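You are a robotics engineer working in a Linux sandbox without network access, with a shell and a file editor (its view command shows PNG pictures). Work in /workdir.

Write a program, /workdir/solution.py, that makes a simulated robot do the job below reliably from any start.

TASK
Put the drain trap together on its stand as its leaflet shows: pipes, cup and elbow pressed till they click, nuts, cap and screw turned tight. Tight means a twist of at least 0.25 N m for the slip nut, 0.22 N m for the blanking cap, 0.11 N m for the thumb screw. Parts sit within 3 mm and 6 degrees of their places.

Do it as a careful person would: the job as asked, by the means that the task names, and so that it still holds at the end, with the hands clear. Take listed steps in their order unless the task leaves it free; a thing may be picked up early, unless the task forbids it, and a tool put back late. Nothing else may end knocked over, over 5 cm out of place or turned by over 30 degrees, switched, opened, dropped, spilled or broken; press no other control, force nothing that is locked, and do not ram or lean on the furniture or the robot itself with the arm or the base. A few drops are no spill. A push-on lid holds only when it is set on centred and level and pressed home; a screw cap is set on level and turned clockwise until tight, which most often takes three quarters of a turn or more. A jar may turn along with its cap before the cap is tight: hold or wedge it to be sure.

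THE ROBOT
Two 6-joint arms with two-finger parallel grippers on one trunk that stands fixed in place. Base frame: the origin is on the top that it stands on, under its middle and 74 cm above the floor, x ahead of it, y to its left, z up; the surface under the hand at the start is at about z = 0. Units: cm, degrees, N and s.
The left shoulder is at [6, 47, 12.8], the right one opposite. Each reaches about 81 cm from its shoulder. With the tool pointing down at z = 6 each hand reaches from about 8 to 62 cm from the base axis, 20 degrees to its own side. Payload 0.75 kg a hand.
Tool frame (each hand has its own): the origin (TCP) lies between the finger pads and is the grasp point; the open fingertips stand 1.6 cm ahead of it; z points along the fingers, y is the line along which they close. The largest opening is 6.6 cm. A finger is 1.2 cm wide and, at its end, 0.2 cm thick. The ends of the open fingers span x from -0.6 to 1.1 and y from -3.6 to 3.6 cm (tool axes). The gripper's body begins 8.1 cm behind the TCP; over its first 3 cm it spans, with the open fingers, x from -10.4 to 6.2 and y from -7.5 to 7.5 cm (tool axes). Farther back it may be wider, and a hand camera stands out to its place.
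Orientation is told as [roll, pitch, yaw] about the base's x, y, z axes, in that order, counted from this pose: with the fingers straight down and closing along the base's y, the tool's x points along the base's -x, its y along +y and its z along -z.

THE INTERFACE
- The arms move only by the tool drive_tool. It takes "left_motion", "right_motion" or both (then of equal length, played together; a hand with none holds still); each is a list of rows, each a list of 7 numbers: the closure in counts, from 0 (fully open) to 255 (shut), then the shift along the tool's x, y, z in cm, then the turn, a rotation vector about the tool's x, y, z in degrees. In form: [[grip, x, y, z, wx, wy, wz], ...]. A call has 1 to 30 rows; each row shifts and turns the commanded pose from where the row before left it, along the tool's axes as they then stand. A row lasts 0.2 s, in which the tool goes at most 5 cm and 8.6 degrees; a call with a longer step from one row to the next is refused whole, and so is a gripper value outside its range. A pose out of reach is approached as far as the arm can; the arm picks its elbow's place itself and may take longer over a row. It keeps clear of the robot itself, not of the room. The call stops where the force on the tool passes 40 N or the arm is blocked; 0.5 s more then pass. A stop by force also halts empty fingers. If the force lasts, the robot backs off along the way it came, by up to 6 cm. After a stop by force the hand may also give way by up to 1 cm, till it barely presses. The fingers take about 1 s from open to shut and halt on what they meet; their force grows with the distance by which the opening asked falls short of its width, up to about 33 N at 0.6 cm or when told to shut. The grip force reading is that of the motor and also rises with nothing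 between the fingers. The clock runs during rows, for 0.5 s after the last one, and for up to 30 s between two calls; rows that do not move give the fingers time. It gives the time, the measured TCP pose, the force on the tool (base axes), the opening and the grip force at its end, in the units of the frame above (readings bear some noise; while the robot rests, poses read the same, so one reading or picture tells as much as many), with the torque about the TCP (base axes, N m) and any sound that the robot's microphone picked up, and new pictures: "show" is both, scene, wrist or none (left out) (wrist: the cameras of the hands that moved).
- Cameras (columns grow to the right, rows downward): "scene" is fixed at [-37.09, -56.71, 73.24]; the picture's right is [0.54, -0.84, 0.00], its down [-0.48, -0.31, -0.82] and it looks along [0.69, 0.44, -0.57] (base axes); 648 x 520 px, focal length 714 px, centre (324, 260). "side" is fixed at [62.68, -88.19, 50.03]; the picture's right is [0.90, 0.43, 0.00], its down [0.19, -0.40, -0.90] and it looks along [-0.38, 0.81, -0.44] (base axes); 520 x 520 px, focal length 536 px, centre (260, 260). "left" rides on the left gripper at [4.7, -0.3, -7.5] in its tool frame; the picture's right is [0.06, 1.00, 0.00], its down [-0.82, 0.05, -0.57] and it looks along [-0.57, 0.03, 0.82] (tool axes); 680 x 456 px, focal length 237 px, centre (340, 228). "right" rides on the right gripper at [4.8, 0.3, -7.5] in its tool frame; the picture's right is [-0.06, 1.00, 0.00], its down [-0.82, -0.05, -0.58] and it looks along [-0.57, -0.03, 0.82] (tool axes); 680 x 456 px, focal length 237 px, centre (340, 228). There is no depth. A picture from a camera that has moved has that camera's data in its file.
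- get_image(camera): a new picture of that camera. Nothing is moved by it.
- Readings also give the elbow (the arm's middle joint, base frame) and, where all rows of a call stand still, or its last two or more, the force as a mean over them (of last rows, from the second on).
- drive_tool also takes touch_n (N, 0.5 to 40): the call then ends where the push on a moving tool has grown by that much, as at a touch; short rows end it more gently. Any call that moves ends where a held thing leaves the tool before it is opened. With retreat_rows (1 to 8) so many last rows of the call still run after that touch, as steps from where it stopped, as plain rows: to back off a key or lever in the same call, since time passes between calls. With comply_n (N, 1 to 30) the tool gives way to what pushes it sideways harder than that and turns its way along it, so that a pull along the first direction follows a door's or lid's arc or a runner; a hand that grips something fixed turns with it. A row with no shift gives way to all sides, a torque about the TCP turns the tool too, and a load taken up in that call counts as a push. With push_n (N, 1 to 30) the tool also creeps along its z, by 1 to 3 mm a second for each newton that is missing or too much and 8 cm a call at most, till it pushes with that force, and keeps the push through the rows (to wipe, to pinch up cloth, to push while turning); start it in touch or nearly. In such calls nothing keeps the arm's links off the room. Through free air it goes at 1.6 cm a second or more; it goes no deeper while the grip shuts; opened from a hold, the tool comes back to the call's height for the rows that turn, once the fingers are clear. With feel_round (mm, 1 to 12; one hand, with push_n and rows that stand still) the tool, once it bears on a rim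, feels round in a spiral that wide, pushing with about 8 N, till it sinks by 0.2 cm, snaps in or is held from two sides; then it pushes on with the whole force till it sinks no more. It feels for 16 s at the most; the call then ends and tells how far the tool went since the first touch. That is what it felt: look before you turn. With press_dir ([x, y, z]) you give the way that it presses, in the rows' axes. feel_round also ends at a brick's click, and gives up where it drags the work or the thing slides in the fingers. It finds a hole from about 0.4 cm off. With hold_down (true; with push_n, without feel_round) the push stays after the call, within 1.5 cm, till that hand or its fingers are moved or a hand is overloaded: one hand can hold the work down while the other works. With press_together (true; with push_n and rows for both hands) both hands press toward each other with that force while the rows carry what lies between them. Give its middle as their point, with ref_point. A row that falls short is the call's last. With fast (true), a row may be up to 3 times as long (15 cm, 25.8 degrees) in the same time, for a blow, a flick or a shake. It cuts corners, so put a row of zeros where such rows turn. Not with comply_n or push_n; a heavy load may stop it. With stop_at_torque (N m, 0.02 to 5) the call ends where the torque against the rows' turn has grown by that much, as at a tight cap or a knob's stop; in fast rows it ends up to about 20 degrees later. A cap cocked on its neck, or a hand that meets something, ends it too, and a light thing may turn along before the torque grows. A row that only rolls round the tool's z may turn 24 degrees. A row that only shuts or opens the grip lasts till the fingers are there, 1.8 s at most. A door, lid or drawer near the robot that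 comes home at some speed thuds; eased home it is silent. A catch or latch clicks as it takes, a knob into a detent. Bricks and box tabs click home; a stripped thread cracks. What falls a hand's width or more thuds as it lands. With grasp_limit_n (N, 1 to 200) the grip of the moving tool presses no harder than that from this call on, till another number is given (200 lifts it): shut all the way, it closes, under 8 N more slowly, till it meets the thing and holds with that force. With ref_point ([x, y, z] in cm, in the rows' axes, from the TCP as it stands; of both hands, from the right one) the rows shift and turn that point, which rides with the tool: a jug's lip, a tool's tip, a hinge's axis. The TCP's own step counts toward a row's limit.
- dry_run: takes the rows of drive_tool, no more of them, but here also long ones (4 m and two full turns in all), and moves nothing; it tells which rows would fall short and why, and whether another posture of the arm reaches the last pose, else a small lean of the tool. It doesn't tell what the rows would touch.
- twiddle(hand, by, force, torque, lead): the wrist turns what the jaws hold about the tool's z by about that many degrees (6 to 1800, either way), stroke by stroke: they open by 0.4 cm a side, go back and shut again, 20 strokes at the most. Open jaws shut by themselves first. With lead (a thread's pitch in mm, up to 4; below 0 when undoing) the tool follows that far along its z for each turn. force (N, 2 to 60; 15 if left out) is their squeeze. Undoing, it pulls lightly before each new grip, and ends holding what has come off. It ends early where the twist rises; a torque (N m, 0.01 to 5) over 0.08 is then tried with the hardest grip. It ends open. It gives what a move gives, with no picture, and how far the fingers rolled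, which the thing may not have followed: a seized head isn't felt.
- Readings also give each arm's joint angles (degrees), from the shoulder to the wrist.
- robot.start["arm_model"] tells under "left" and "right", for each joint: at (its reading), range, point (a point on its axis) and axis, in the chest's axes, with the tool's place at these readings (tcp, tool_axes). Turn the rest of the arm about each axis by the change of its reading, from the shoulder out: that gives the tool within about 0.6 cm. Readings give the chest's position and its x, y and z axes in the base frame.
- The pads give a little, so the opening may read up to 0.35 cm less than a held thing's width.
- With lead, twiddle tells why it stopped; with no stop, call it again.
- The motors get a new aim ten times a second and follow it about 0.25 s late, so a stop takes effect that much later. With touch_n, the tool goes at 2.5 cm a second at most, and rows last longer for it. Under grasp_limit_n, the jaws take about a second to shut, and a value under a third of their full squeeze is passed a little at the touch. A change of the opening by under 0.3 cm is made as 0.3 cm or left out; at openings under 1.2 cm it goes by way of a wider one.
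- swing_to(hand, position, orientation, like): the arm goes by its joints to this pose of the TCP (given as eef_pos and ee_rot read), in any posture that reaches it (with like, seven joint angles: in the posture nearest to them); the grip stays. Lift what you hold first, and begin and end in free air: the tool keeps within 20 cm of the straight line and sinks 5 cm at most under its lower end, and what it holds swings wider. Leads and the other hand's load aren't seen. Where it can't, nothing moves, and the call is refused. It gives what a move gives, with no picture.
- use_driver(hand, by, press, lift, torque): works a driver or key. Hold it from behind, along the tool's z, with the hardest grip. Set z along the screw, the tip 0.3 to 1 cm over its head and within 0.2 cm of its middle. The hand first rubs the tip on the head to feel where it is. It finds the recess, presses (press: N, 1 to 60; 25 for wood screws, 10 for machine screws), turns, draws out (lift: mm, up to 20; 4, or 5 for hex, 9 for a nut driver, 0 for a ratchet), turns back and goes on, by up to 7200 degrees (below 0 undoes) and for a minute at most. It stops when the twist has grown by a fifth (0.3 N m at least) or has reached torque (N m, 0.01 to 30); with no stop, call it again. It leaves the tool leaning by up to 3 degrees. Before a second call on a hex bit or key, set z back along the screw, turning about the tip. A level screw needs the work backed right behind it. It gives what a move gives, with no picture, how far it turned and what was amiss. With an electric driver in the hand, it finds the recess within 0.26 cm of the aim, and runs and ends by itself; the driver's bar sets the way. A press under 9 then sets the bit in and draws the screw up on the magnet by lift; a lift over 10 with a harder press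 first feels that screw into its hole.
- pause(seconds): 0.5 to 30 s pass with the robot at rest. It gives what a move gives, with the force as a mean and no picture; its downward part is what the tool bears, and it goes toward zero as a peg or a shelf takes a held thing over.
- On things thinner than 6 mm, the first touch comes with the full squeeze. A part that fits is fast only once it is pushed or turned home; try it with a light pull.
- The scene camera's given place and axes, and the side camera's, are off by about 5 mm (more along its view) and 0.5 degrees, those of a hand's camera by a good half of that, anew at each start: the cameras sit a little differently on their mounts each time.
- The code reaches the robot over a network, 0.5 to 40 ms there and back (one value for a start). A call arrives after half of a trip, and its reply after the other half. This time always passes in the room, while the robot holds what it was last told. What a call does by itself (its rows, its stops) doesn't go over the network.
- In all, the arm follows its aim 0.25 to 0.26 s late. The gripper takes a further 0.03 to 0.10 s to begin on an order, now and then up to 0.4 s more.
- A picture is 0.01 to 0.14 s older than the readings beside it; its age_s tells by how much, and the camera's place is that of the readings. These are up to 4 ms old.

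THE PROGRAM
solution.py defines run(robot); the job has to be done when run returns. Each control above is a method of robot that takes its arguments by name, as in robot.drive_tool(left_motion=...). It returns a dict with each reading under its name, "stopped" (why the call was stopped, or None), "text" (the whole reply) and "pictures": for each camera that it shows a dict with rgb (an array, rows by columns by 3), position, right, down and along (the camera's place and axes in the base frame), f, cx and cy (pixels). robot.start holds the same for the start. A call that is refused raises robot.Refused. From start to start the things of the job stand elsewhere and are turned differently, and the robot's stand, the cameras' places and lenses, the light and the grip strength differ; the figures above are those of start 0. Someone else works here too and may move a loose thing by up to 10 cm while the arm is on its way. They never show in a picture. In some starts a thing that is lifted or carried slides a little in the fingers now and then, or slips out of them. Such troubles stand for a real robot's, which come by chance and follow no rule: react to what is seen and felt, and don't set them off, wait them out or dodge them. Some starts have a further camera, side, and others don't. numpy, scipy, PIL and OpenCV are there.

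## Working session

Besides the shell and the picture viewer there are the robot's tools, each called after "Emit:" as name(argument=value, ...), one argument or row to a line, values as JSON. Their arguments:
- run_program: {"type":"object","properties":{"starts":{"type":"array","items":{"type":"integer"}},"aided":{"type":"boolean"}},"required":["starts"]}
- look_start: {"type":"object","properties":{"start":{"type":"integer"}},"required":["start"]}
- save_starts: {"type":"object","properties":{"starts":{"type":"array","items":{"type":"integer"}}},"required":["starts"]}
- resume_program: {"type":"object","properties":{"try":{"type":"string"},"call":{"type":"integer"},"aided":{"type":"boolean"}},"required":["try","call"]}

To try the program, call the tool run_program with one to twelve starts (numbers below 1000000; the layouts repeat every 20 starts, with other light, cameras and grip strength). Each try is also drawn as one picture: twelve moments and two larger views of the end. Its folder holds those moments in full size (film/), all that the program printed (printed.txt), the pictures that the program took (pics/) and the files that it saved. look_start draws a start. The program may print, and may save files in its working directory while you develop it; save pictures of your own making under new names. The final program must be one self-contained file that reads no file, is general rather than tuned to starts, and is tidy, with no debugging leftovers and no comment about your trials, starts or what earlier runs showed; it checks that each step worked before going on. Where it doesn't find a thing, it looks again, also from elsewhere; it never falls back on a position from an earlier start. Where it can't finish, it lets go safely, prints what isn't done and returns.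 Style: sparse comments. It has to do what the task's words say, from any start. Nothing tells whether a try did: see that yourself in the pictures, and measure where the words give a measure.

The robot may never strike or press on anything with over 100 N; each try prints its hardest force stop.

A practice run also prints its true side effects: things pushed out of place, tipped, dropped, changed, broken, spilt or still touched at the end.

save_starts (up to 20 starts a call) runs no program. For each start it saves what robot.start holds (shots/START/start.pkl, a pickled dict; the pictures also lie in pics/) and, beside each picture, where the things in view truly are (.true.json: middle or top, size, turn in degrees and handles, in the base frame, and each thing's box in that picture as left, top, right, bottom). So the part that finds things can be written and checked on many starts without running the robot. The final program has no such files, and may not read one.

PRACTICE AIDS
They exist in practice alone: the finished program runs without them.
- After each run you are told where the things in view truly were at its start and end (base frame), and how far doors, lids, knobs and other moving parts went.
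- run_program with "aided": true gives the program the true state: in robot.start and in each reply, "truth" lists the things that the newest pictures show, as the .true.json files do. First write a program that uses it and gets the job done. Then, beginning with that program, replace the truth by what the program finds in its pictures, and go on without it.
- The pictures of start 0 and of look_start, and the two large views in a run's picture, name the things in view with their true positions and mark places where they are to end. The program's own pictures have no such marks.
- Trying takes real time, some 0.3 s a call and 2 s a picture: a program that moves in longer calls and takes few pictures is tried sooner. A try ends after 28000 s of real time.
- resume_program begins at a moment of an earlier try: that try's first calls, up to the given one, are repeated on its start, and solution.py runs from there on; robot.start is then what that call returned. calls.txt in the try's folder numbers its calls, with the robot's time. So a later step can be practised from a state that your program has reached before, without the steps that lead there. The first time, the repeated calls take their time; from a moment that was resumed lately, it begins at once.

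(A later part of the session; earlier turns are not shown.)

```bash
cd /workdir; cat src/h_cell.py src/i_find.py
```

```text
# ---------------------------------------------------------------- both arms in the room

LINK = [Lathe([(0, -4), (r, -3), (r, n + 3), (0, n + 4)]) for r, n in ((3.8, 30.6), (3.6, 30.0))]


class Cell:
    """The arms, the parts and what is known of their places."""

    def __init__(self, robot):
        self.robot, self.parts = robot, make_parts()
        self.sounds, self.landmarks = [], LANDMARKS
        self.arms = [Arm(robot, hand, self.sounds) for hand in HANDS]
        self.rng = np.random.default_rng(1)
        self.fixed = LANDMARKS + SCREENS + ROOM

    def other(self, arm):
        return self.arms[arm is self.arms[0]]

    def find_stand(self):
        pegged = [solid for name, T in PEGGED for solid in next(part for part in self.parts if part.name == name).solids(T)]
        pictures = self.robot.start["pictures"]
        for attempt in range(4):
            views = [View(pictures[name]) for name in (("scene",), ("scene", "side"), HANDS, ("scene",))[attempt] if name in pictures]
            wide = 1 + attempt // 2
            fit = max((search(views, lambda view, T: view.edges(place_all(LANDMARKS + pegged, T), (), 6.0),
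                              pose((31 + x, y, 0), turns(2, yaw * DEG)), spread((2.5, 2.5, 0.4), (0.4, 0.4, 2)), 2500, 1)
                       for x in range(-9 * wide, 9 * wide + 1, 6) for y in range(-12 * wide, 12 * wide + 1, 6)
                       for yaw in ((0,) if attempt < 3 else (-12, -6, 6, 12))), key=lambda fit: fit.score)
            if fit.score > 0.45:
                break
            pictures = {name: self.robot.get_image(camera=name)["pictures"][name] for name in pictures}
        else:
            raise Trouble("the trap's stand is not in view")
        yaw = math.atan2(fit.T[1, 0], fit.T[0, 0])
        base = inv(pose(fit.T[:3, 3] * [1, 1, 0], turns(2, yaw)))
        feet = [rod(arm.shoulder * [1, 1, 0], arm.shoulder * [1, 1, 0.2], 11) for arm in self.arms]
        self.fixed = self.fixed + place([rod((0, 0, 0), (0, 0, 12), 7), rod((0, 0, 6), (-22, 0, 60), 4)] + feet, base)
        for arm in self.arms:
            arm.state[0], arm.state[6:9] = -yaw, apply(base, arm.shoulder)
            arm.learn_mount(pictures[arm.name])
            self.look(arm, pictures[arm.name])

    def arm_solids(self, arm, joints=None):
        joints = arm.joints if joints is None else joints
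        _, elbow, wrist, _ = chain(arm.state[6:9], joints)
        tool = arm.forward(joints)
        links = [(link, pose(a, align(EZ, b - a))) for link, a, b in zip(LINK, (arm.state[6:9], elbow), (elbow, wrist))]
        return links + hand_solids(tool, arm.gap) + (arm.held.solids(tool @ arm.held.in_hand) if arm.held else [])

    def part_solids(self, but=()):
        held = [arm.held for arm in self.arms]
        return [solid for part in self.parts if part.T is not None and part not in but and part not in held for solid in part.solids()]

    def obstacles(self, arm=None, but=()):
        return self.fixed + self.part_solids(but) + (self.arm_solids(self.other(arm)) if arm else [])

    def free(self, arm, joints, solids, gap=None, loaded=True):
        """The clearance of the arm, and of what it holds, for each set of joint angles."""
        centres, radii = hand_balls(max(arm.gap, OPEN * (1 - arm.grip / 255)) if gap is None else gap)
        if arm.held and loaded:
            skin = apply(arm.held.in_hand, arm.held.skin)
            centres, radii = np.vstack([centres, skin]), np.r_[radii, np.full(len(skin), 0.1)]
        T, elbow, wrist, _ = chain(arm.state[6:9], joints)
        s = np.linspace(0.17, 1, 6)[:, None]
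        links = np.concatenate([wrist[:, None] + s * (elbow - wrist)[:, None], elbow[:, None] + s[:3] * (arm.state[6:9] - elbow)[:, None]], 1)
        return clearance(solids, np.concatenate([spread_over(T @ arm.tip(), centres), links], 1), np.r_[radii, np.full(9, 5.0)])

    def look(self, arm, picture=None):
        known = [part for part in self.parts if part.done]
        others = self.arm_solids(self.other(arm))
        view = arm.look(self.landmarks + [solid for part in known for solid in part.solids()], SCREENS + self.part_solids(known) + others, picture)
        view.arm, view.hidden_by = arm, others
        return view

    def route(self, arm, goal, solids, margin=1.5):
        """Joint angles to go by, so that the arm gets to the goal clear of everything."""
        start = arm.joints
        ends = [(arm.forward(j), min(margin, float(self.free(arm, j[None], solids)[0]) - 0.15)) for j in (start, goal)]

        def passable(a, b):
            joints = np.linspace(a, b, int(np.abs((b - a) * [55, 55, 50, 25, 25, 12]).sum() / 2.0) + 3)
            T = arm.forward(joints)
            need = margin
            for end, least in ends:
                way = np.linalg.norm(T[:, :3, 3] - end[:3, 3], axis=1) + 5 * np.linalg.norm(T[:, :3, :3] - end[:3, :3], axis=(1, 2))
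                need = np.minimum(need, least + 0.2 * np.maximum(way - 1, 0))
            return all((self.free(arm, joints[k], solids) >= need[k]).all() for k in (slice(2, None, 5), slice(None)) if len(joints[k]))

        if passable(start, goal):
            return [goal]
        before, after = [(start, [])], [(goal, [goal])]
        for k in range(70):
            for tree, rival in ((before, after), (after, before)):
                if k < 5:
                    node, way = tree[0] if k < 2 else tree[-1]
                    via = arm.inverse(arm.within_reach(shifted(arm.forward(tree[0][0]), (4, 9, 15, 22, 30)[k] * EZ)))
                else:
                    node, way = tree[self.rng.integers(len(tree))]
                    via = node + self.rng.uniform(0, 0.7, 6) * (rival[-1][0] - node) + self.rng.normal(size=6) * [0.15, 0.15, 0.2, 0.3, 0.3, 0.4]
                if arm.room(via) < 0 or via[4] < 0.2 or not passable(node, via):
                    continue
                way = way + [via] if tree is before else [via] + way
                tree.append((via, way))
                for far, rest in sorted(rival, key=lambda entry: norm(entry[0] - via))[:6]:
                    if passable(via, far):
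                        path = [start] + (way + rest if tree is before else rest + way)
                        for i in range(len(path) - 2, 0, -1):
                            if passable(path[i - 1], path[i + 1]):
                                del path[i]
                        return path[1:]
        raise Trouble("no free way for the %s arm" % arm.name)

    def travel(self, arm, T, but=(), more=()):
        arm.fix_aim()
        goal = arm.inverse(T)
        if arm.room(goal) < -3 * DEG:
            raise Trouble("out of reach")
        path, was = [], arm.joints
        for via in self.route(arm, goal, self.obstacles(arm, but) + list(more)):
            poses = arm.forward(np.linspace(was, via, 9))
            way, turn = np.sum([apart(A, B) for A, B in zip(poses, poses[1:])], 0)
            path += list(was + eased(int(max(way / 2.8, turn / (5.5 * DEG))) + 2)[:, None] * (via - was))
            was = via
        reply = arm.follow(path, rest=1)
        if reply["stopped"]:
            raise Trouble("the %s arm was stopped on its way: %s" % (arm.name, reply["stopped"]))

    def sight(self, point, distance, ahead=(12, 42), unlike=(), more=(), arms=None):
        """A picture of a point from about that distance, by the empty hand that gets the best view of it."""
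        count, best = 900, (np.inf,)
        solids, screens = self.obstacles() + list(more), LANDMARKS + SCREENS + self.part_solids([p for p in self.parts if not p.done])
        for arm in arms or [arm for arm in self.arms if not arm.held]:
            a, b, tilt, forward = (self.rng.uniform(*span, count) * DEG for span in ((-180, 180), (-180, 180), (0, 40), ahead))
            tools = np.tile(np.eye(4), (count, 1, 1))
            tools[:, :3, :3] = R = turns(2, a) @ turns(1, tilt) @ turns(2, b) @ DOWN
            rays = R[:, :, 2] * np.cos(forward)[:, None] - R[:, :, 0] * np.sin(forward)[:, None]
            far = distance * (1 + self.rng.uniform(0, 1, count) ** 2)
            tools[:, :3, 3] = point - far[:, None] * rays - R @ arm.mount[:3, 3]
            joints = arm.inverse(tools)
            room = np.minimum(arm.room(joints), joints[:, 4] - 0.3)
            cost = (3 * np.log(far / distance) + 3 * (np.arccos(-rays[:, 2]) - 0.5) ** 2 + np.exp(-np.maximum(room, 0) / (8 * DEG))
                    + 0.35 * np.linalg.norm((joints - arm.joints) * [2, 2, 2, 1, 1, 0.6], axis=1))
            for view in unlike:
                cost += np.exp((rays @ unit(point - view.eye) - 1) / 0.1)
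            cost[(room < 2 * DEG) | (tools[:, 2, 3] < 6)] = np.inf
            spots = point + np.array([(0, 0, 0), (2, 2, 0), (2, -2, 0), (-2, 2, 0), (-2, -2, 0)]) * distance / 15
            for k in np.argsort(cost):
                if cost[k] < best[0] and self.free(arm, joints[k:k + 1], solids, OPEN)[0] > 1.7:
                    eye = point - far[k] * rays[k]
                    value = cost[k] + 0.7 * (cast(screens, eye, spots - eye) < 0.8).sum()
                    if value < best[0]:
                        best = value, arm, tools[k]
        if len(best) == 1:
            raise Trouble("no hand gets a view")
        _, arm, T = best
        if not self.other(arm).held:
            self.park(self.other(arm), more)
        arm.grip = 0
        self.travel(arm, T, more=more)
        return self.look(arm)

    def park(self, arm, more=()):
        T = pose(arm.state[6:9] + [25, -arm.side * 9, 13], turns(2, -arm.side * 0.5) @ DOWN)
        if apart(arm.tool, T)[0] > 3:
            self.travel(arm, T, more=more)


# ---------------------------------------------------------------- finding loose parts

GRID = np.stack(np.meshgrid(np.arange(-26, 27, 0.4), np.arange(-56, 58, 0.4), indexing="ij"), -1)
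WOOD = (BOARD, TABLE, HOLDER)
BRIGHTNESS = {"white": (-0.3, 9), "grey": (-0.7, 0.05), "black": (-9, -0.6), "metal": (-0.7, 9)}
VIVID = ("brass", "red", "blue")
SURVEYS = ([(4, 8), (17, 8), (17, 22), (4, 22), (4, 36), (17, 36)], [(-10, 8), (-10, 22), (-6, 38), (10, 44), (22, 29), (10, 15)])


def family(part):
    return part.colour if part.colour in VIVID else "plain"


def tints(rgb, wood=(1, 0, 0)):
    """Warmth, greenness and brightness of colours, against those of the wooden board."""
    r, g, b = np.moveaxis(np.log(rgb + 6.0), -1, 0)
    return (r - b) / wood[0], g - (r + b) / 2 - wood[1], (r + g + b) / 3 - wood[2]


def likeness(view, uv, colour):
    warm, green, _ = tints(view.look_up(view.rgb, uv), view.wood)
    if colour == "brass":
        return np.clip((warm - 1.25) / 0.4, 0, 1) * np.clip(green / 0.08, 0, 1)
    if colour == "red":
        return np.clip(-green / 0.1 - 2, 0, 1)
    if colour == "blue":
        return np.clip(-2 * warm - 0.6, 0, 1)
    return np.clip((0.75 - warm) / 0.3, 0, 1) * np.clip(2 * warm + 2, 0, 1)


def shows(view, P, solids):
    """Which of the points the picture shows, past the fingers and these solids."""
    uv, depth = view.project(P)
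    seen = (view.look_up(view.free, uv) > 0) & (depth > 3)
    seen[seen] = cast(solids + view.hidden_by, view.eye, P[seen] - view.eye) > 1
    return seen


def best_views(views, point, solids):
    """The pictures that show a place whole, the nearest first."""
    P = point + np.array([(3 * math.cos(a), 3 * math.sin(a), 0.5) for a in range(6)] + [(0, 0, 0.5), (0, 0, 2.5)])
    ranked = [(norm(view.eye - point) * (1 + 2.5 * (1 - shows(view, P, solids).mean())), k) for k, view in enumerate(views) if shows(view, P[6:7], solids)[0]]
    return [views[k] for _, k in sorted(ranked)]


def spots(views, colour, solids, on_wood=True):
    """Places (strength, point) where the pictures agree on something of that colour."""
    found = []
    for height, least in ((0.3, 0.08), (1.0, 0.08)) if colour in VIVID else ((0.4, 0.2), (1.5, 0.2), (3.7, 0.17)):
        P = np.dstack([GRID, ground(GRID) + height]).reshape(-1, 3)
        votes, weights = np.zeros(len(P)), np.full(len(P), 0.15)
        for view in views:
            far = np.linalg.norm(P - view.eye, axis=1)
            k = np.flatnonzero(far < 60)
            k = k[shows(view, P[k], solids)]
            if on_wood:
                k = k[(P[k, 0] > -12) & np.isinf(cast([s for s in solids if s[0] not in (BOARD, TABLE, LEAFLETS)], view.eye, P[k] - view.eye))]
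                k = k[view.on_level(view.project(P[k])[0], 0)[:, 0] < 26]
            weights[k] += (20 / np.maximum(far[k], 20)) ** 2
            votes[k] += (20 / np.maximum(far[k], 20)) ** 2 * likeness(view, view.project(P[k])[0], colour)
        share = ((votes / weights) ** 2).reshape(GRID.shape[:2])
        blobs = cv2.GaussianBlur(share, (0, 0), 4.2 if height < 3 else 3)
        peaks = (blobs == cv2.dilate(blobs, np.ones((9, 9)))) & (blobs > least * (1 if height < 3 else 1.3))
        found += list(zip(blobs[peaks], P[peaks.ravel()]))
    kept = []
    for strength, P in sorted(found, key=lambda spot: -spot[0]):
        if all(norm((P - other)[:2]) > 1.5 for _, other in kept):
            kept.append((strength, P))
    return kept


def postures(part):
    """The ways in which a part may be turned where it lies."""
    tilts = {"long pipe": (0, 78, 90, 102, 180), "short pipe": (0, 75, 90, 105, 180), "thumb screw": (72, 90, 108, 180),
             "waste cup": (0, 16, 32, 52, 70, 88, 106, 124, 164, 180), "outlet elbow": (74, 90, 106),
             "strainer dome": (0, 16, 74, 90, 106, 180)}.get(part.name, (0, 15, 30) if part.half < 0.4 else (0, 16, 32, 48, 90, 164, 180))
    rolls = [(tilt, roll) for tilt in tilts for roll in ((-90, 90) if len(part.spins) == 1 else (0,))]
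    if len(part.spins) == 1:
        rolls += [(90, roll) for roll in (-110, -70, 70, 110, 180)] + [(0.1, 0), (50, 0)]
    found = []
    for tilt, roll in rolls:
        count = 24 if len(part.spins) == 1 else max(1, round(24 * math.sin(tilt * DEG)))
        found += list(turns(2, np.arange(count) * 2 * math.pi / count) @ turns(1, tilt * DEG) @ turns(2, roll * DEG))
    return found


def resting(part, R, xy):
    """The height of a part's middle when it rests, turned by R, at each place xy."""
    skin = part.skin @ R.T
    skin = skin[skin[:, 2] < skin[:, 2].min() + 2.2]
    return (ground(np.asarray(xy)[..., None, :] + skin[:, :2]) - skin[:, 2]).max(-1)


def upright_spin(part, T):
    """The same pose, spun about the part's axis so that its y is level."""
    if len(part.spins) == 1 or abs(T[2, 2]) > 0.9995:
        return T
    return T @ pose(R=turns(2, math.atan2(T[2, 1], T[2, 0])))


def wobble(part, T):
    """How far a pose is from one in which the part could rest."""
    xy, centre = np.array([(0, 0), (0.35, 0), (-0.35, 0), (0, 0.35), (0, -0.35)]), apply(T, part.balance)
    rises = []
    for lean in [np.zeros(3)] + [np.array([math.cos(a), math.sin(a), 0]) * 11 * DEG for a in np.arange(8) * math.pi / 4]:
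        L = twist(np.r_[0, 0, 0, lean], centre) @ T
        rises.append(resting(part, L[:3, :3], L[:2, 3] + xy) - L[2, 3])
    return float((np.maximum(rises[0] - np.min(rises, 0) - 0.02, 0) * 6 + np.maximum(np.abs(rises[0]) - 0.3, 0)).min())


def oddness(part, T):
    """What speaks against a pose before any picture is seen."""
    return 4 * min(wobble(part, T), 1) + 3 * (T[2, 2] < -0.7 and part.kind != "push")


def slots(T, view):
    """The evidence of the band of slots round the dome."""
    out = turns(2, np.arange(48) * math.pi / 24)[:, :, 0] @ T[:3, :3].T
    X = apply(T, (0, 0, 0.4)) + 1.45 * out
    X = X[((view.eye - X) * out).sum(1) > 0.1 * norm(view.eye - X[0])]
    if len(X) < 6:
        return 0.0
    uv, n, _ = view.lines(X, np.tile(T[:3, 2], (len(X), 1)), X[0])
    return 14 * (view.peaks(uv, n, 3)[1][:, 0].mean() - 0.35)


def evidence(part, fit, view, scene):
    """How much of a picture's edges and colours the part explains in this pose."""
    T = fit.T
    (u, v), depth = view.project(T[:3, 3])
    scale = view.f * norm(T[:3, 3] - view.eye) / max(depth, 2) ** 2
    steps = np.arange(-part.size - 0.8, part.size + 0.8, 0.2) * scale
    uv = np.stack(np.meshgrid(u + steps, v + steps), -1)
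    rays = view.rays(uv).reshape(-1, 3)
    near = cast(part.solids(T), view.eye, rays).reshape(uv.shape[:2])
    others = cast([solid for solid in scene if solid[0] not in WOOD] + view.hidden_by, view.eye, rays).reshape(near.shape)
    clear = (view.look_up(view.free, uv) > 0) & (others >= near - 0.5)
    inside, body = np.isfinite(near) & clear, np.isfinite(near).astype(np.uint8)
    rim = (cv2.dilate(body, np.ones((7, 7))) > cv2.dilate(body, np.ones((3, 3)))) & clear
    if inside.sum() < 8:
        return 0.0
    low, high = BRIGHTNESS.get(part.colour, (-9, 9))
    bright = np.median(tints(view.look_up(view.rgb, uv[inside]), view.wood)[2])
    like = np.minimum(likeness(view, uv, part.colour) + 0.3 * (part.colour == "metal") * inside, 1)
    filled = np.where(np.isinf(others) | (part.colour in VIVID), like - 0.6, np.minimum(like - 0.6, 0.1))[inside].sum()
    area = 0.04 * (1.6 * filled - 0.6 * like[rim].sum() - 2 * inside.sum() * max(low - bright, bright - high, 0))
    chance = 0.2 + 0.15 * np.isfinite(others[inside]).mean()
    if part.name == "strainer dome":
        area += slots(T, view)
    return area * (2.5 if part.colour in VIVID else 1) + (fit.score - chance) * fit.count * 3 * max(depth, 6) / view.f


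def guesses(part, view, xy):
    """Rough poses of a part near xy that suit a picture, the best first."""
    grid = np.stack(np.meshgrid(*[np.arange(-6, 7) * 0.28] * 2), -1).reshape(-1, 2) + xy
    ranked, maps = [], view.maps()
    for R in postures(part):
        places = np.c_[grid, resting(part, R, grid)]
        T = pose(places[len(places) // 2], R)
        X, tangent, w = view.edges(part.solids(T), (), 5.0)
        if len(X):
            uv, n, G = view.lines(X, tangent, T[:3, 3])
            way = np.rint(np.arctan2(n[:, 1], n[:, 0]) * 8 / math.pi).astype(int) % 8
            ij = ((uv[:, :, None] + G[:, :, :3] @ (places - T[:3, 3]).T) / 2 + 0.5).astype(int)
            value = w @ (maps[way[:, None], np.clip(ij[:, 1], 0, maps.shape[1] - 1), np.clip(ij[:, 0], 0, maps.shape[2] - 1)] - 0.15)
            ranked.append((value.max(), pose(places[np.argmax(value)], R)))
    ranked.sort(key=lambda entry: -entry[0])
    ranked = ranked[:30] + [entry for entry in ranked[30:] if entry[1][2, 2] > 0.999]
    return [T for _, T in sorted(ranked, key=lambda entry: -entry[0] * (1 - 0.1 * oddness(part, entry[1])))]


def alike(part, A, B, times=1):
    turn = apart(A, B)[1] if len(part.spins) == 1 else angle(A[:3, 2], B[:3, 2])
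    return apart(A, B)[0] < 0.25 * times and turn < 5 * DEG * times


def locate(part, views, starts, scene):
    """The pose, among those near the given ones, that the pictures bear out best; the first picture is the nearest."""
    edges_of, fits = edges_for(part.shapes, [solid for solid in scene if solid[0] not in (BOARD, TABLE, LEAFLETS)]), []
    for T in starts:
        fit = refine(views[:1], edges_of, T, spread((0.3, 0.3, 0.15), 5 if abs(T[2, 2]) < 0.999 else (1, 1, 5)), reach=4)
        if not any(alike(part, fit.T, other.T) for other in fits):
            fit.merit = evidence(part, fit, views[0], scene) - oddness(part, fit.T)
            fits.append(fit)
    fits = sorted(fits, key=lambda fit: -fit.merit)[:4]
    for fit in fits:
        if fit.merit > max(fits[0].merit - 10, 0):
            for view in views[1:]:
                fit.merit += 0.6 * evidence(part, refine([view], edges_of, fit.T, spread(0.35, 2), reach=5), view, scene)
    return max(fits, key=lambda fit: fit.merit, default=None)


def assign(parts, table, depth=4):
    """Total merit and the fit for each part (or None), such that no two of them fill the same room."""
    merit = np.array([[fit.merit if fit else 0.0 for fit in row] + [2.0] * len(parts) for row in table])
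    chosen = [(i, j) for i, j in zip(*linear_sum_assignment(-merit)) if j < len(table[i]) and table[i][j]]
    for (i, j), (k, n) in itertools.combinations(chosen, 2):
        A, B = table[i][j].T, table[k][n].T
        if apart(A, B)[0] < 1.2 or (parts[i].shapes[0].distance(apply(inv(table[i][j].T @ parts[i].shapes[0].at) @ B, parts[k].skin)) < 0).mean() > 0.15:
            options = []
            for a, b in sorted(((i, j), (k, n)), key=lambda cell: merit[cell])[:1 + (depth > 0)]:
                fewer = [[None if fit is table[a][b] else fit for fit in row] for row in table]
                options.append(assign(parts, fewer, depth - 1))
            return max(options, key=lambda option: option[0])
    fits = dict(chosen)
    return sum(merit[cell] - 2 for cell in chosen), [table[i][fits[i]] if i in fits else None for i in range(len(parts))]


class Finder(Cell):
    def prepare(self, view):
        """Readies a picture for the search for parts, by blanking the edges that the furniture explains."""
        view.wood = view.arm.wood
        X = view.edges(place([BOARD, PLATE, LEAFLETS], np.eye(4)), SCREENS, 1.0)[0]
        view.ignored = np.rint(view.project(X)[0])
        view.lighten()
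        return view

    def scenery(self):
        return LANDMARKS + SCREENS + ROOM + [solid for part in self.parts if part.placed for solid in part.solids()]

    def sweep(self, places):
        """Pictures of the places from well above, and the colour of the board in them."""
        views = []
        for x, y in places:
            try:
                views.append(self.sight(np.array([x, y, 1.5]), 22, (36, 48), more=UNSEEN, arms=[self.arms[int(y < 0)]]))
                views[-1].lighten()
            except Trouble:
                continue
        board = np.stack(np.meshgrid(np.arange(6, 17), np.arange(-32, 33), [BOARD_TOP + 0.05]), -1).reshape(-1, 3)
        for arm in self.arms:
            own = [view for view in views if view.arm is arm]
            if arm.wood is None and own:
                colours = [view.look_up(view.rgb, view.project(board[shows(view, board, SCREENS + LANDMARKS)])[0]) for view in own]
                arm.wood = np.median(tints(np.concatenate(colours)), 1)
        return [self.prepare(view) for view in views]

    def survey(self):
        """Finds all the parts that are not yet on the trap."""
        loose = [part for part in self.parts if not part.placed and all(arm.held is not part for arm in self.arms)]
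        kinds, scene, views, columns, examined = {part.name: part for part in loose}, self.scenery(), [], [], []
        for part in loose:
            part.T = None
        self.landmarks = LANDMARKS
        for places in SURVEYS:
            views += self.sweep([(x, y * arm.side) for arm in self.arms for x, y in places])
            for name, T in PEGGED:
                near = best_views(views, T[:3, 3], scene)[:2]
                if name in kinds and near:
                    columns.append({name: locate(kinds[name], near, [T], [solid for solid in scene if solid[0] not in PEGS])})
                    columns[-1][name].merit += oddness(kinds[name], columns[-1][name].T)
                    if columns[-1][name].merit > 8:
                        examined.append((family(kinds[name]), T[:3, 3], kinds[name].radius + 0.6))
                    note("pegged", name, columns[-1][name].merit)
            found = [(colour, P) for colour in {family(part) for part in loose if part.T is None} for _, P in spots(views, colour, scene)]
            for colour, P in sorted(found, key=lambda spot: spot[1][1]):
                if any(colour == other and norm((P - Q)[:2]) < radius for other, Q, radius in examined):
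                    continue
                examined.append((colour, P, 1.2))
                try:
                    views.append(self.prepare(self.sight(P, 14, more=UNSEEN)))
                except Trouble:
                    pass
                near = best_views(views, P, scene)[:3]
                if near:
                    columns.append({name: locate(part, near, guesses(part, near[0], P[:2])[:8], scene) for name, part in kinds.items() if family(part) == colour})
                    for view in views:
                        view.lighten()
                    note("spot", P, near[0], {name: round(fit.merit, 1) for name, fit in columns[-1].items() if fit and fit.merit > 3})
            for part, fit in zip(loose, assign(loose, [[column.get(part.name) for column in columns] for part in loose])[1]):
                part.T = fit.T if fit else None
                note("found", part.name, fit.merit if fit else 0, part)
            if all(part.T is not None for part in loose):
                break
```

```bash
cd /workdir; cat src/j_plan.py src/k_handle.py
```

```text
# ---------------------------------------------------------------- choosing grips

HAND_OVER, RELAY = 2.0, 3.5
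SPREAD_OPEN = 1.5


def rate(cell, arm, tools, width, solids, worth=None, graze=0.0):
    """What tool poses cost for nearness to the joints' limits and to obstacles."""
    joints = arm.inverse(tools)
    room = np.minimum(arm.room(joints), joints[:, 4] - 0.25)
    cost = np.full(len(tools), np.inf)
    use = (room > 0) & (True if worth is None else worth)
    for w in np.unique(width[use]):
        k = np.flatnonzero(use & (width == w))
        free = cell.free(arm, joints[k], solids, min(w, OPEN), False) + graze
        cost[k] = np.where(free > 0, 0.6 * np.exp(-free / 0.25) + 0.8 * np.exp(-room[k] / (8 * DEG)), np.inf)
    return cost


class Grips:
    """The ways to hold one part: tool poses in its frame, and what each costs from there to its seat."""

    def __init__(self, cell, part):
        self.cell, self.part = cell, part
        G = np.array([F @ pose((0, 0, 0.5 * abs(math.sin(tilt)) * bool(part.sink)), DOWN @ turns(1, tilt)) @ pose((0.11 * (0.1 - depth) - 0.12, 0, -depth))
                      for F, _, depth in part.holds for tilt in part.tilts])
        width = np.repeat([w for _, w, _ in part.holds], len(part.tilts))
        balls = np.array([[apply(T @ pose((0, 0, -back)), hand_balls(w + 0.5)[0]) for back in np.arange(6) * 0.6] for T, w in zip(G, width)])
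        fits = clearance(part.solids(np.eye(4)), balls, hand_balls(0)[1]).min(1) > -0.02
        self.G, self.width = G[fits], width[fits]
        self.shallow = np.repeat([2 * max(depth - part.holds[0][2], 0) for _, _, depth in part.holds], len(part.tilts))[fits]
        self.spun = np.array([pose(R=turns(2, a)) for a in part.spins])
        self.meetings = {}
        self.outlook = {arm: self.seat_costs(arm, self.G, self.width).min(1) + self.shallow for arm in cell.arms}
        self.fitter = min(cell.arms, key=lambda arm: self.outlook[arm].min())
        self.relay = RELAY + self.outlook[self.fitter].min()
        for _ in range(0 if part.sink else 2):
            self.outlook = {arm: np.minimum(self.outlook[arm], self.via(self.outlook[cell.other(arm)])) for arm in cell.arms}

    def seat_costs(self, arm, G, width):
        """For each grip and spin, the cost of taking the part down onto its seat."""
        tools = (shifted(self.part.seat, (self.part.start + 0.25) * EZ) @ self.spun @ G[:, None]).reshape(-1, 4, 4)
        width, tilt = np.repeat(width, len(self.spun)), np.arccos(np.clip(-tools[:, 2, 2], -1, 1))
        solids = self.cell.obstacles(but=[self.part])
        cost = np.where(tilt < self.part.lean, 3 * tilt / self.part.lean, np.inf)
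        for share, T in ((1, tools), (0.5, shifted(tools, (self.part.lift - self.part.start) * EZ))):
            for k in np.flatnonzero(np.isfinite(cost) & self.part.slender):
                leaned = arm.leaned(T[k])
                T[k], cost[k] = leaned, cost[k] + (apart(leaned, T[k])[1] / (7 * DEG)) ** 3
            cost += share * rate(self.cell, arm, T, width + 0.8, solids, cost < 12)
        return cost.reshape(len(G), -1)

    def meeting(self, G, width):
        """For a hand that holds the part by G, the cost of the other hand's coming to each grip and spin."""
        solids = hand_solids(G, width) + hand_solids(G, min(width + 1, OPEN))[-2:]
        cost = np.empty((len(self.G), len(self.spun)))
        for w in np.unique(self.width):
            centres, radii = hand_balls(min(w + SPREAD_OPEN, OPEN))
            tools = (self.spun @ self.G[self.width == w][:, None]).reshape(-1, 4, 4)
            free = clearance(solids, spread_over(tools, centres), radii, 1.5).reshape(-1, len(self.spun))
            cost[self.width == w] = np.where(free > 0.25, HAND_OVER + 1.5 * np.exp(-free / 0.5), np.inf)
        return cost

    def via(self, onward):
        cost = np.full(len(self.G), np.inf)
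        for k in np.argsort(onward)[:5]:
            if k not in self.meetings:
                self.meetings[k] = self.meeting(self.G[k], self.width[k]).min(1)
            cost = np.minimum(cost, onward[k] + self.meetings[k] + self.shallow)
        return cost

    def pick(self, arms, shun=()):
        """The best arm, grip and opening for taking the part from where it lies."""
        part, best = self.part, (np.inf,)
        grips = (self.spun @ self.G[:, None]).reshape(-1, 4, 4)
        tools, width = part.T @ grips, np.repeat(self.width, len(self.spun))
        lean, slant = np.arccos(np.clip(-tools[:, 2, 2], -1, 1)), np.abs(tools[:, 2, 1])
        solids = self.cell.obstacles(but=[part])
        for arm in arms:
            onward = np.minimum(np.repeat(self.outlook[arm], len(self.spun)), self.relay + 0.5 if part.T[2, 2] > 0.5 and len(arms) > 1 else 20)
            for spare, graze, penalty in ((SPREAD_OPEN, 0, 0), (0.8, 0, 0.8), (0.6, 0.3, 8)):
                cost = rate(self.cell, arm, tools, width + spare, solids, (lean < 62 * DEG) & (slant < 0.62) & (onward + penalty < best[0]), graze)
                cost += 0.5 * rate(self.cell, arm, tools @ pose((0, 0, -5)), width + spare, solids, np.isfinite(cost))
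                cost += 0.5 * rate(self.cell, arm, tools, width - 0.3, solids, np.isfinite(cost), graze)
                cost += onward + penalty + 0.7 * lean ** 2 + 1.5 * slant
                for hand, T in shun:
                    cost += 2.0 * (hand is arm) * np.exp(-np.linalg.norm(tools[:, :3, :3] - T[:3, :3], axis=(1, 2)) ** 2 / 0.3)
                k = int(np.argmin(cost))
                if cost[k] < best[0]:
                    best = cost[k], arm, grips[k], width[k], min(width[k] + spare, OPEN)
        if not np.isfinite(best[0]):
            raise Trouble("no grip reaches the " + part.name)
        return best[1:]

    def exchange(self, giver):
        """Where the giver is to hold the part, and the grip by which the other hand takes it."""
        cell, taker, held = self.cell, self.cell.other(giver), inv(self.part.in_hand)
        cost = self.meeting(held, giver.gap + 0.15) + np.minimum(self.outlook[taker], 20)[:, None]
        count = 1500
        places = np.tile(np.eye(4), (count, 1, 1))
        places[:, :3, :3] = turns(2, cell.rng.uniform(-4, 4, count)) @ turns(1, np.arccos(cell.rng.uniform(0, 1, count))) @ turns(2, cell.rng.uniform(-4, 4, count)) @ DOWN
        middle = (giver.state[7] + taker.state[7]) / 2
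        places[:, :3, 3] = cell.rng.uniform((-15, middle - 12, 7), (12, middle + 12, 18), (count, 3))
        solids, best = cell.obstacles(but=[self.part]), (np.inf,)
        giving = rate(self.cell, giver, places, np.full(count, giver.gap), solids) + 0.12 * places[:, 2, 3]
        giving += 0.5 * rate(self.cell, giver, places @ pose((0, 0, -6)), np.full(count, giver.gap + 1), solids, np.isfinite(giving))
        giving[clearance(solids, spread_over(places @ self.part.in_hand, self.part.skin[::3]), far=3.0) < 2.5] = np.inf
        for k in np.argsort(cost, axis=None)[:16]:
            i, j = np.unravel_index(k, cost.shape)
            if cost[i, j] + giving.min() >= best[0]:
                break
            G, width = self.spun[j] @ self.G[i], np.full(count, self.width[i] + SPREAD_OPEN)
            tools = places @ self.part.in_hand @ G
            total = cost[i, j] + giving + rate(self.cell, taker, tools, width, solids, np.isfinite(giving))
            total += 0.5 * rate(self.cell, taker, tools @ pose((0, 0, -6)), width, solids, np.isfinite(total))
            for n in np.argsort(total)[:4]:
                if total[n] < best[0] and cell.free(taker, taker.inverse(tools[n][None] @ pose((0, 0, -6))), cell.arm_solids(giver, giver.inverse(places[n])))[0] > 1:
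                    best = total[n], places[n], G, self.width[i]
        if not np.isfinite(best[0]):
            raise Trouble("the %s cannot be passed to the other hand" % self.part.name)
        return best[1:]

    def free_spot(self, arm, taker=None):
        """A pose in which this hand can set the held part down on free, level ground."""
        cell, part, count = self.cell, self.part, 2500
        flat = [R for R in postures(part) if wobble(part, pose((10, 20, resting(part, R, (10, 20))), R)) < 0.1 and R[2, 2] > -0.7]
        places = np.tile(np.eye(4), (count, 1, 1))
        places[:, :3, :3] = turns(2, cell.rng.uniform(-4, 4, count)) @ np.array(flat)[cell.rng.integers(len(flat), size=count)] @ self.spun[
            cell.rng.integers(len(self.spun), size=count), :3, :3]
        places[:, :2, 3] = xy = cell.rng.uniform((-15, -25), (16, 25), (count, 2))
        around = ground(xy[:, None] + (part.size + 0.7) * np.array([(1, 1), (1, -1), (-1, 1), (-1, -1)]))
        places[:, 2, 3] = around[:, 0] - (places[:, 2, :3] @ part.skin.T).min(1)
        solids, tools = cell.obstacles(but=[part]), shifted(places @ inv(part.in_hand), 0.3 * EZ)
        room = clearance([solid for solid in solids if solid[0] not in (BOARD, TABLE)], spread_over(places, part.skin[::2]), far=3.0)
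        width = np.full(count, arm.gap + 1.3)
        cost = rate(cell, arm, tools, width, solids, (np.ptp(around, axis=1) == 0) & (room > 1.5) & (tools[:, 2, 2] < -0.4))
        cost += rate(cell, arm, shifted(tools, 3 * EZ), width, solids, np.isfinite(cost))
        cost += 0.3 * (3 - room) + 0.7 * (around[:, 0] == 0) + (places[:, 2, 2] < 0.9) * (part.half < 2.5) + 0.02 * np.abs(xy[:, 1])
        if taker:
            cost += 0.5 * np.maximum(np.linalg.norm(xy - taker.state[6:8], axis=1) - 57, 0)
        if not np.isfinite(cost.min()):
            raise Trouble("there is no free spot for the " + part.name)
        return places[np.argmin(cost)]


# ---------------------------------------------------------------- taking, passing and carrying parts

class Handler(Finder):
    def watch(self, arm, part, doubt):
        """Looks for a part that is not in this hand, near where it should be."""
        view = self.prepare(self.look(arm))
        blockers = SCREENS + STAND + self.part_solids([part]) + hand_solids(self.other(arm).tool, self.other(arm).gap)
        fit = search([view], edges_for(part.shapes, blockers), part.T, doubt, 1200, 3)
        fit.view = view
        note("watch", arm.name, part.name, view, fit, untwist(fit.T @ inv(part.T), part.T[:3, 3]))
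        return fit

    def confirm(self, part, fit):
        """Makes sure that a loose part still lies as it did."""
        view, scene = fit.view, LANDMARKS + SCREENS + ROOM + self.part_solids([part])
        merit = evidence(part, fit, view, scene)
        rival = locate(part, [view], guesses(part, view, fit.T[:2, 3])[:8], scene)
        note("confirm", merit, rival.merit if rival else 0)
        if rival and rival.merit > max(1.25 * merit + 3, 5) and not alike(part, rival.T, fit.T, 3):
            part.T = rival.T
        elif merit < 1 or fit.score < 0.2:
            part.T = None
        elif not alike(part, fit.T, part.T, 5):
            part.T = fit.T
        else:
            return
        raise Trouble("the %s does not lie as it did" % part.name)

    def grab(self, arm, part, G, width, opening):
        """Comes to the part along the fingers, watching it, and closes on it."""
        passed, arm.opening, arm.grip = self.other(arm).held is part, opening, counts(opening)
        ready = arm.leaned(part.T @ G @ pose((0, 0, -5.5)))
        self.travel(arm, ready)
        arm.settle(ready, 0.3, tries=2)
        for back, doubt in ((2.4, spread(0.4, 5) if passed else spread((0.5, 0.5, 0.2), 5)), (0, spread(0.15, 2))):
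            fit = self.watch(arm, part, doubt)
            if not passed and not part.placed:
                self.confirm(part, fit)
            if fit.score > 0.2:
                part.T = pose(fit.T[:3, 3]) if part.placed else fit.T
            elif back:
                raise Trouble("the %s is not to be seen" % part.name)
            arm.glide(arm.leaned(part.T @ G @ pose((0, 0, -back))), 1.0, rest=1)
            if back:
                arm.settle(arm.leaned(part.T @ G @ pose((0, 0, -back))), 0.3, tries=2)
        off = apart(arm.tool, part.T @ G)[0]
        if off < 0.8:
            off = arm.settle(arm.leaned(part.T @ G), 0.13, tries=3)
        if off > 0.5:
            raise Trouble("the hand is held off the " + part.name)
        if part.sink:
            arm.glide(shifted(part.T @ G, -part.sink * EZ), 0.3, rest=2, touching=True)
            arm.relax()
        T = inv(arm.tool) @ part.T
        reply = arm.fingers(0, part.squeeze)
        note("grab", off, arm.gap, width, reply)
        if abs(arm.gap - width + 0.1) > min(0.6, 0.5 * width):
            raise Trouble("the fingers missed the " + part.name)
        T[:3, :3] = align(T[:3, 2], T[:3, 2] * [1, 0, 1]) @ T[:3, :3] if abs(G[2, 1]) < 0.01 else T[:3, :3]
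        T[1, 3] = inv(G)[1, 3]
        arm.hold(part, T)

    def check_hold(self, arm, doubt=1.0):
        """Looks at how the part lies in the fingers; gives the picture."""
        part, view = arm.held, self.look(arm)
        tool, edges_of = arm.tool, edges_for(part.shapes, SCREENS + MOUTH_SOLIDS + self.part_solids())
        shift, turn = np.array([0.2, 0.06, 0.2]), np.array([1.5, 4, 1.5]) * (0.25 if part.kind == "ring" else 1)
        fit = search([view], edges_of, tool @ part.in_hand, spread(shift * doubt, turn * doubt, tool[:3, :3]), 800, 3)
        slid = search([view], edges_of, tool @ part.in_hand, spread((0.6, 0.1, 0.6), (4, 14, 4), tool[:3, :3]), 3000, 4)
        note("hold", arm.name, part.name, view, fit, untwist(inv(tool) @ fit.T @ inv(part.in_hand), part.in_hand[:3, 3]), "wide", slid.score)
        if slid.score > fit.score + 0.08 and slid.count > 0.7 * fit.count:
            fit = slid
            note("slid", untwist(inv(tool) @ fit.T @ inv(part.in_hand), part.in_hand[:3, 3]))
        if fit.score > 0.22:
            part.in_hand = inv(tool) @ fit.T
        return view

    def pick(self, grips, arms):
        part = grips.part
        part.T, self.landmarks = upright_spin(part, part.T), LANDMARKS
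        arm, G, width, opening = grips.pick(arms, part.tried)
        part.tried.append((arm, part.T @ G))
        self.park(self.other(arm))
        arm.loosen()
        self.grab(arm, part, G, width, opening)
        arm.glide(arm.within_reach(shifted(arm.tool, 4.5 * EZ)), 1.0, rest=1)
        self.check_hold(arm)
        part.tried.pop()
        return arm

    def hand_over(self, grips, giver):
        part, taker = grips.part, self.other(giver)
        T, G, width = grips.exchange(giver)
        self.travel(giver, T)
        self.check_hold(giver)
        part.T = giver.tool @ part.in_hand
        self.grab(taker, part, G, width, min(width + SPREAD_OPEN, OPEN))
        giver.held = None
        self.let_go(giver, 1.2, 7)
        self.check_hold(taker)
        self.park(giver)
        return taker

    def let_go(self, arm, wider, back):
        if arm.held:
            arm.held.T, arm.held = arm.tool @ arm.held.in_hand, None
        arm.opening = min(arm.gap + wider, OPEN)
        arm.fingers(arm.opening)
        arm.glide(arm.leaned(arm.tool @ pose((0, 0, -back))), 1.0, rest=1)

    def lay_down(self, grips, arm, taker=None):
        """Sets the held part down on a free spot, which the taker is to reach."""
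        part, self.landmarks = arm.held, LANDMARKS
        T = grips.free_spot(arm, taker)
        self.park(self.other(arm))
        self.travel(arm, shifted(T, 3 * EZ) @ inv(part.in_hand))
        self.check_hold(arm)
        balls = apply(T @ inv(part.in_hand), hand_balls(arm.gap)[0])
        arm.glide(shifted(T, max((ground(balls) - balls[:, 2]).max(), 0) * EZ) @ inv(part.in_hand), 0.5, rest=2)
        self.let_go(arm, 1.2, 5.5)
        part.T[2, 3] = T[2, 3]
        part.T = self.watch(arm, part, spread((0.4, 0.4, 0.1), 4)).T

    def fetch(self, part):
        """Takes the part up, into a hand that can bring it to its seat. Gives that arm and the part's pose there."""
        grips = Grips(self, part)
        arm = next((arm for arm in self.arms if arm.held is part), None) or self.pick(grips, self.arms)
        for count in range(6):
            held, other = inv(part.in_hand), self.other(arm)
            cost = grips.seat_costs(arm, held[None], np.array([arm.gap + 0.1]))[0]
            passing = np.inf if part.sink else (grips.meeting(held, arm.gap + 0.15).min(1) + grips.outlook[other]).min()
            relay = grips.relay if (arm.tool @ part.in_hand)[2, 2] > 0.5 or np.isinf(passing) else np.inf
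            note("options", cost.min(), passing, relay)
            if cost.min() < min(passing, relay) + 0.3 + 0.5 * count ** 2:
                return arm, part.seat @ grips.spun[np.argmin(cost)]
            if passing < relay:
                arm = self.hand_over(grips, arm)
            else:
                self.lay_down(grips, arm, grips.fitter)
                arm = self.pick(grips, [grips.fitter])
        raise Trouble("no grip brings the %s to its place" % part.name)

    def withdraw(self, arm):
        """After a mishap: takes the hand clear of what it is near."""
        arm.relax()
        if arm.held and arm.held.placed:
            arm.held = None
        if not arm.held:
            arm.fingers(max(arm.opening, arm.gap))
        for way in ((arm.held.lift + 1) * EZ,) if arm.held else (-4 * arm.tool[:3, 2], 3 * EZ):
            near = self.free(arm, arm.joints[None], self.obstacles(arm) + (UNSEEN if any(part.T is None for part in self.parts) else []))[0] < 1.2
            goal = arm.leaned(shifted(arm.tool, way))
            if near and arm.room(arm.inverse(goal)) > -3 * DEG:
                arm.glide(goal, 0.8, rest=1)
```

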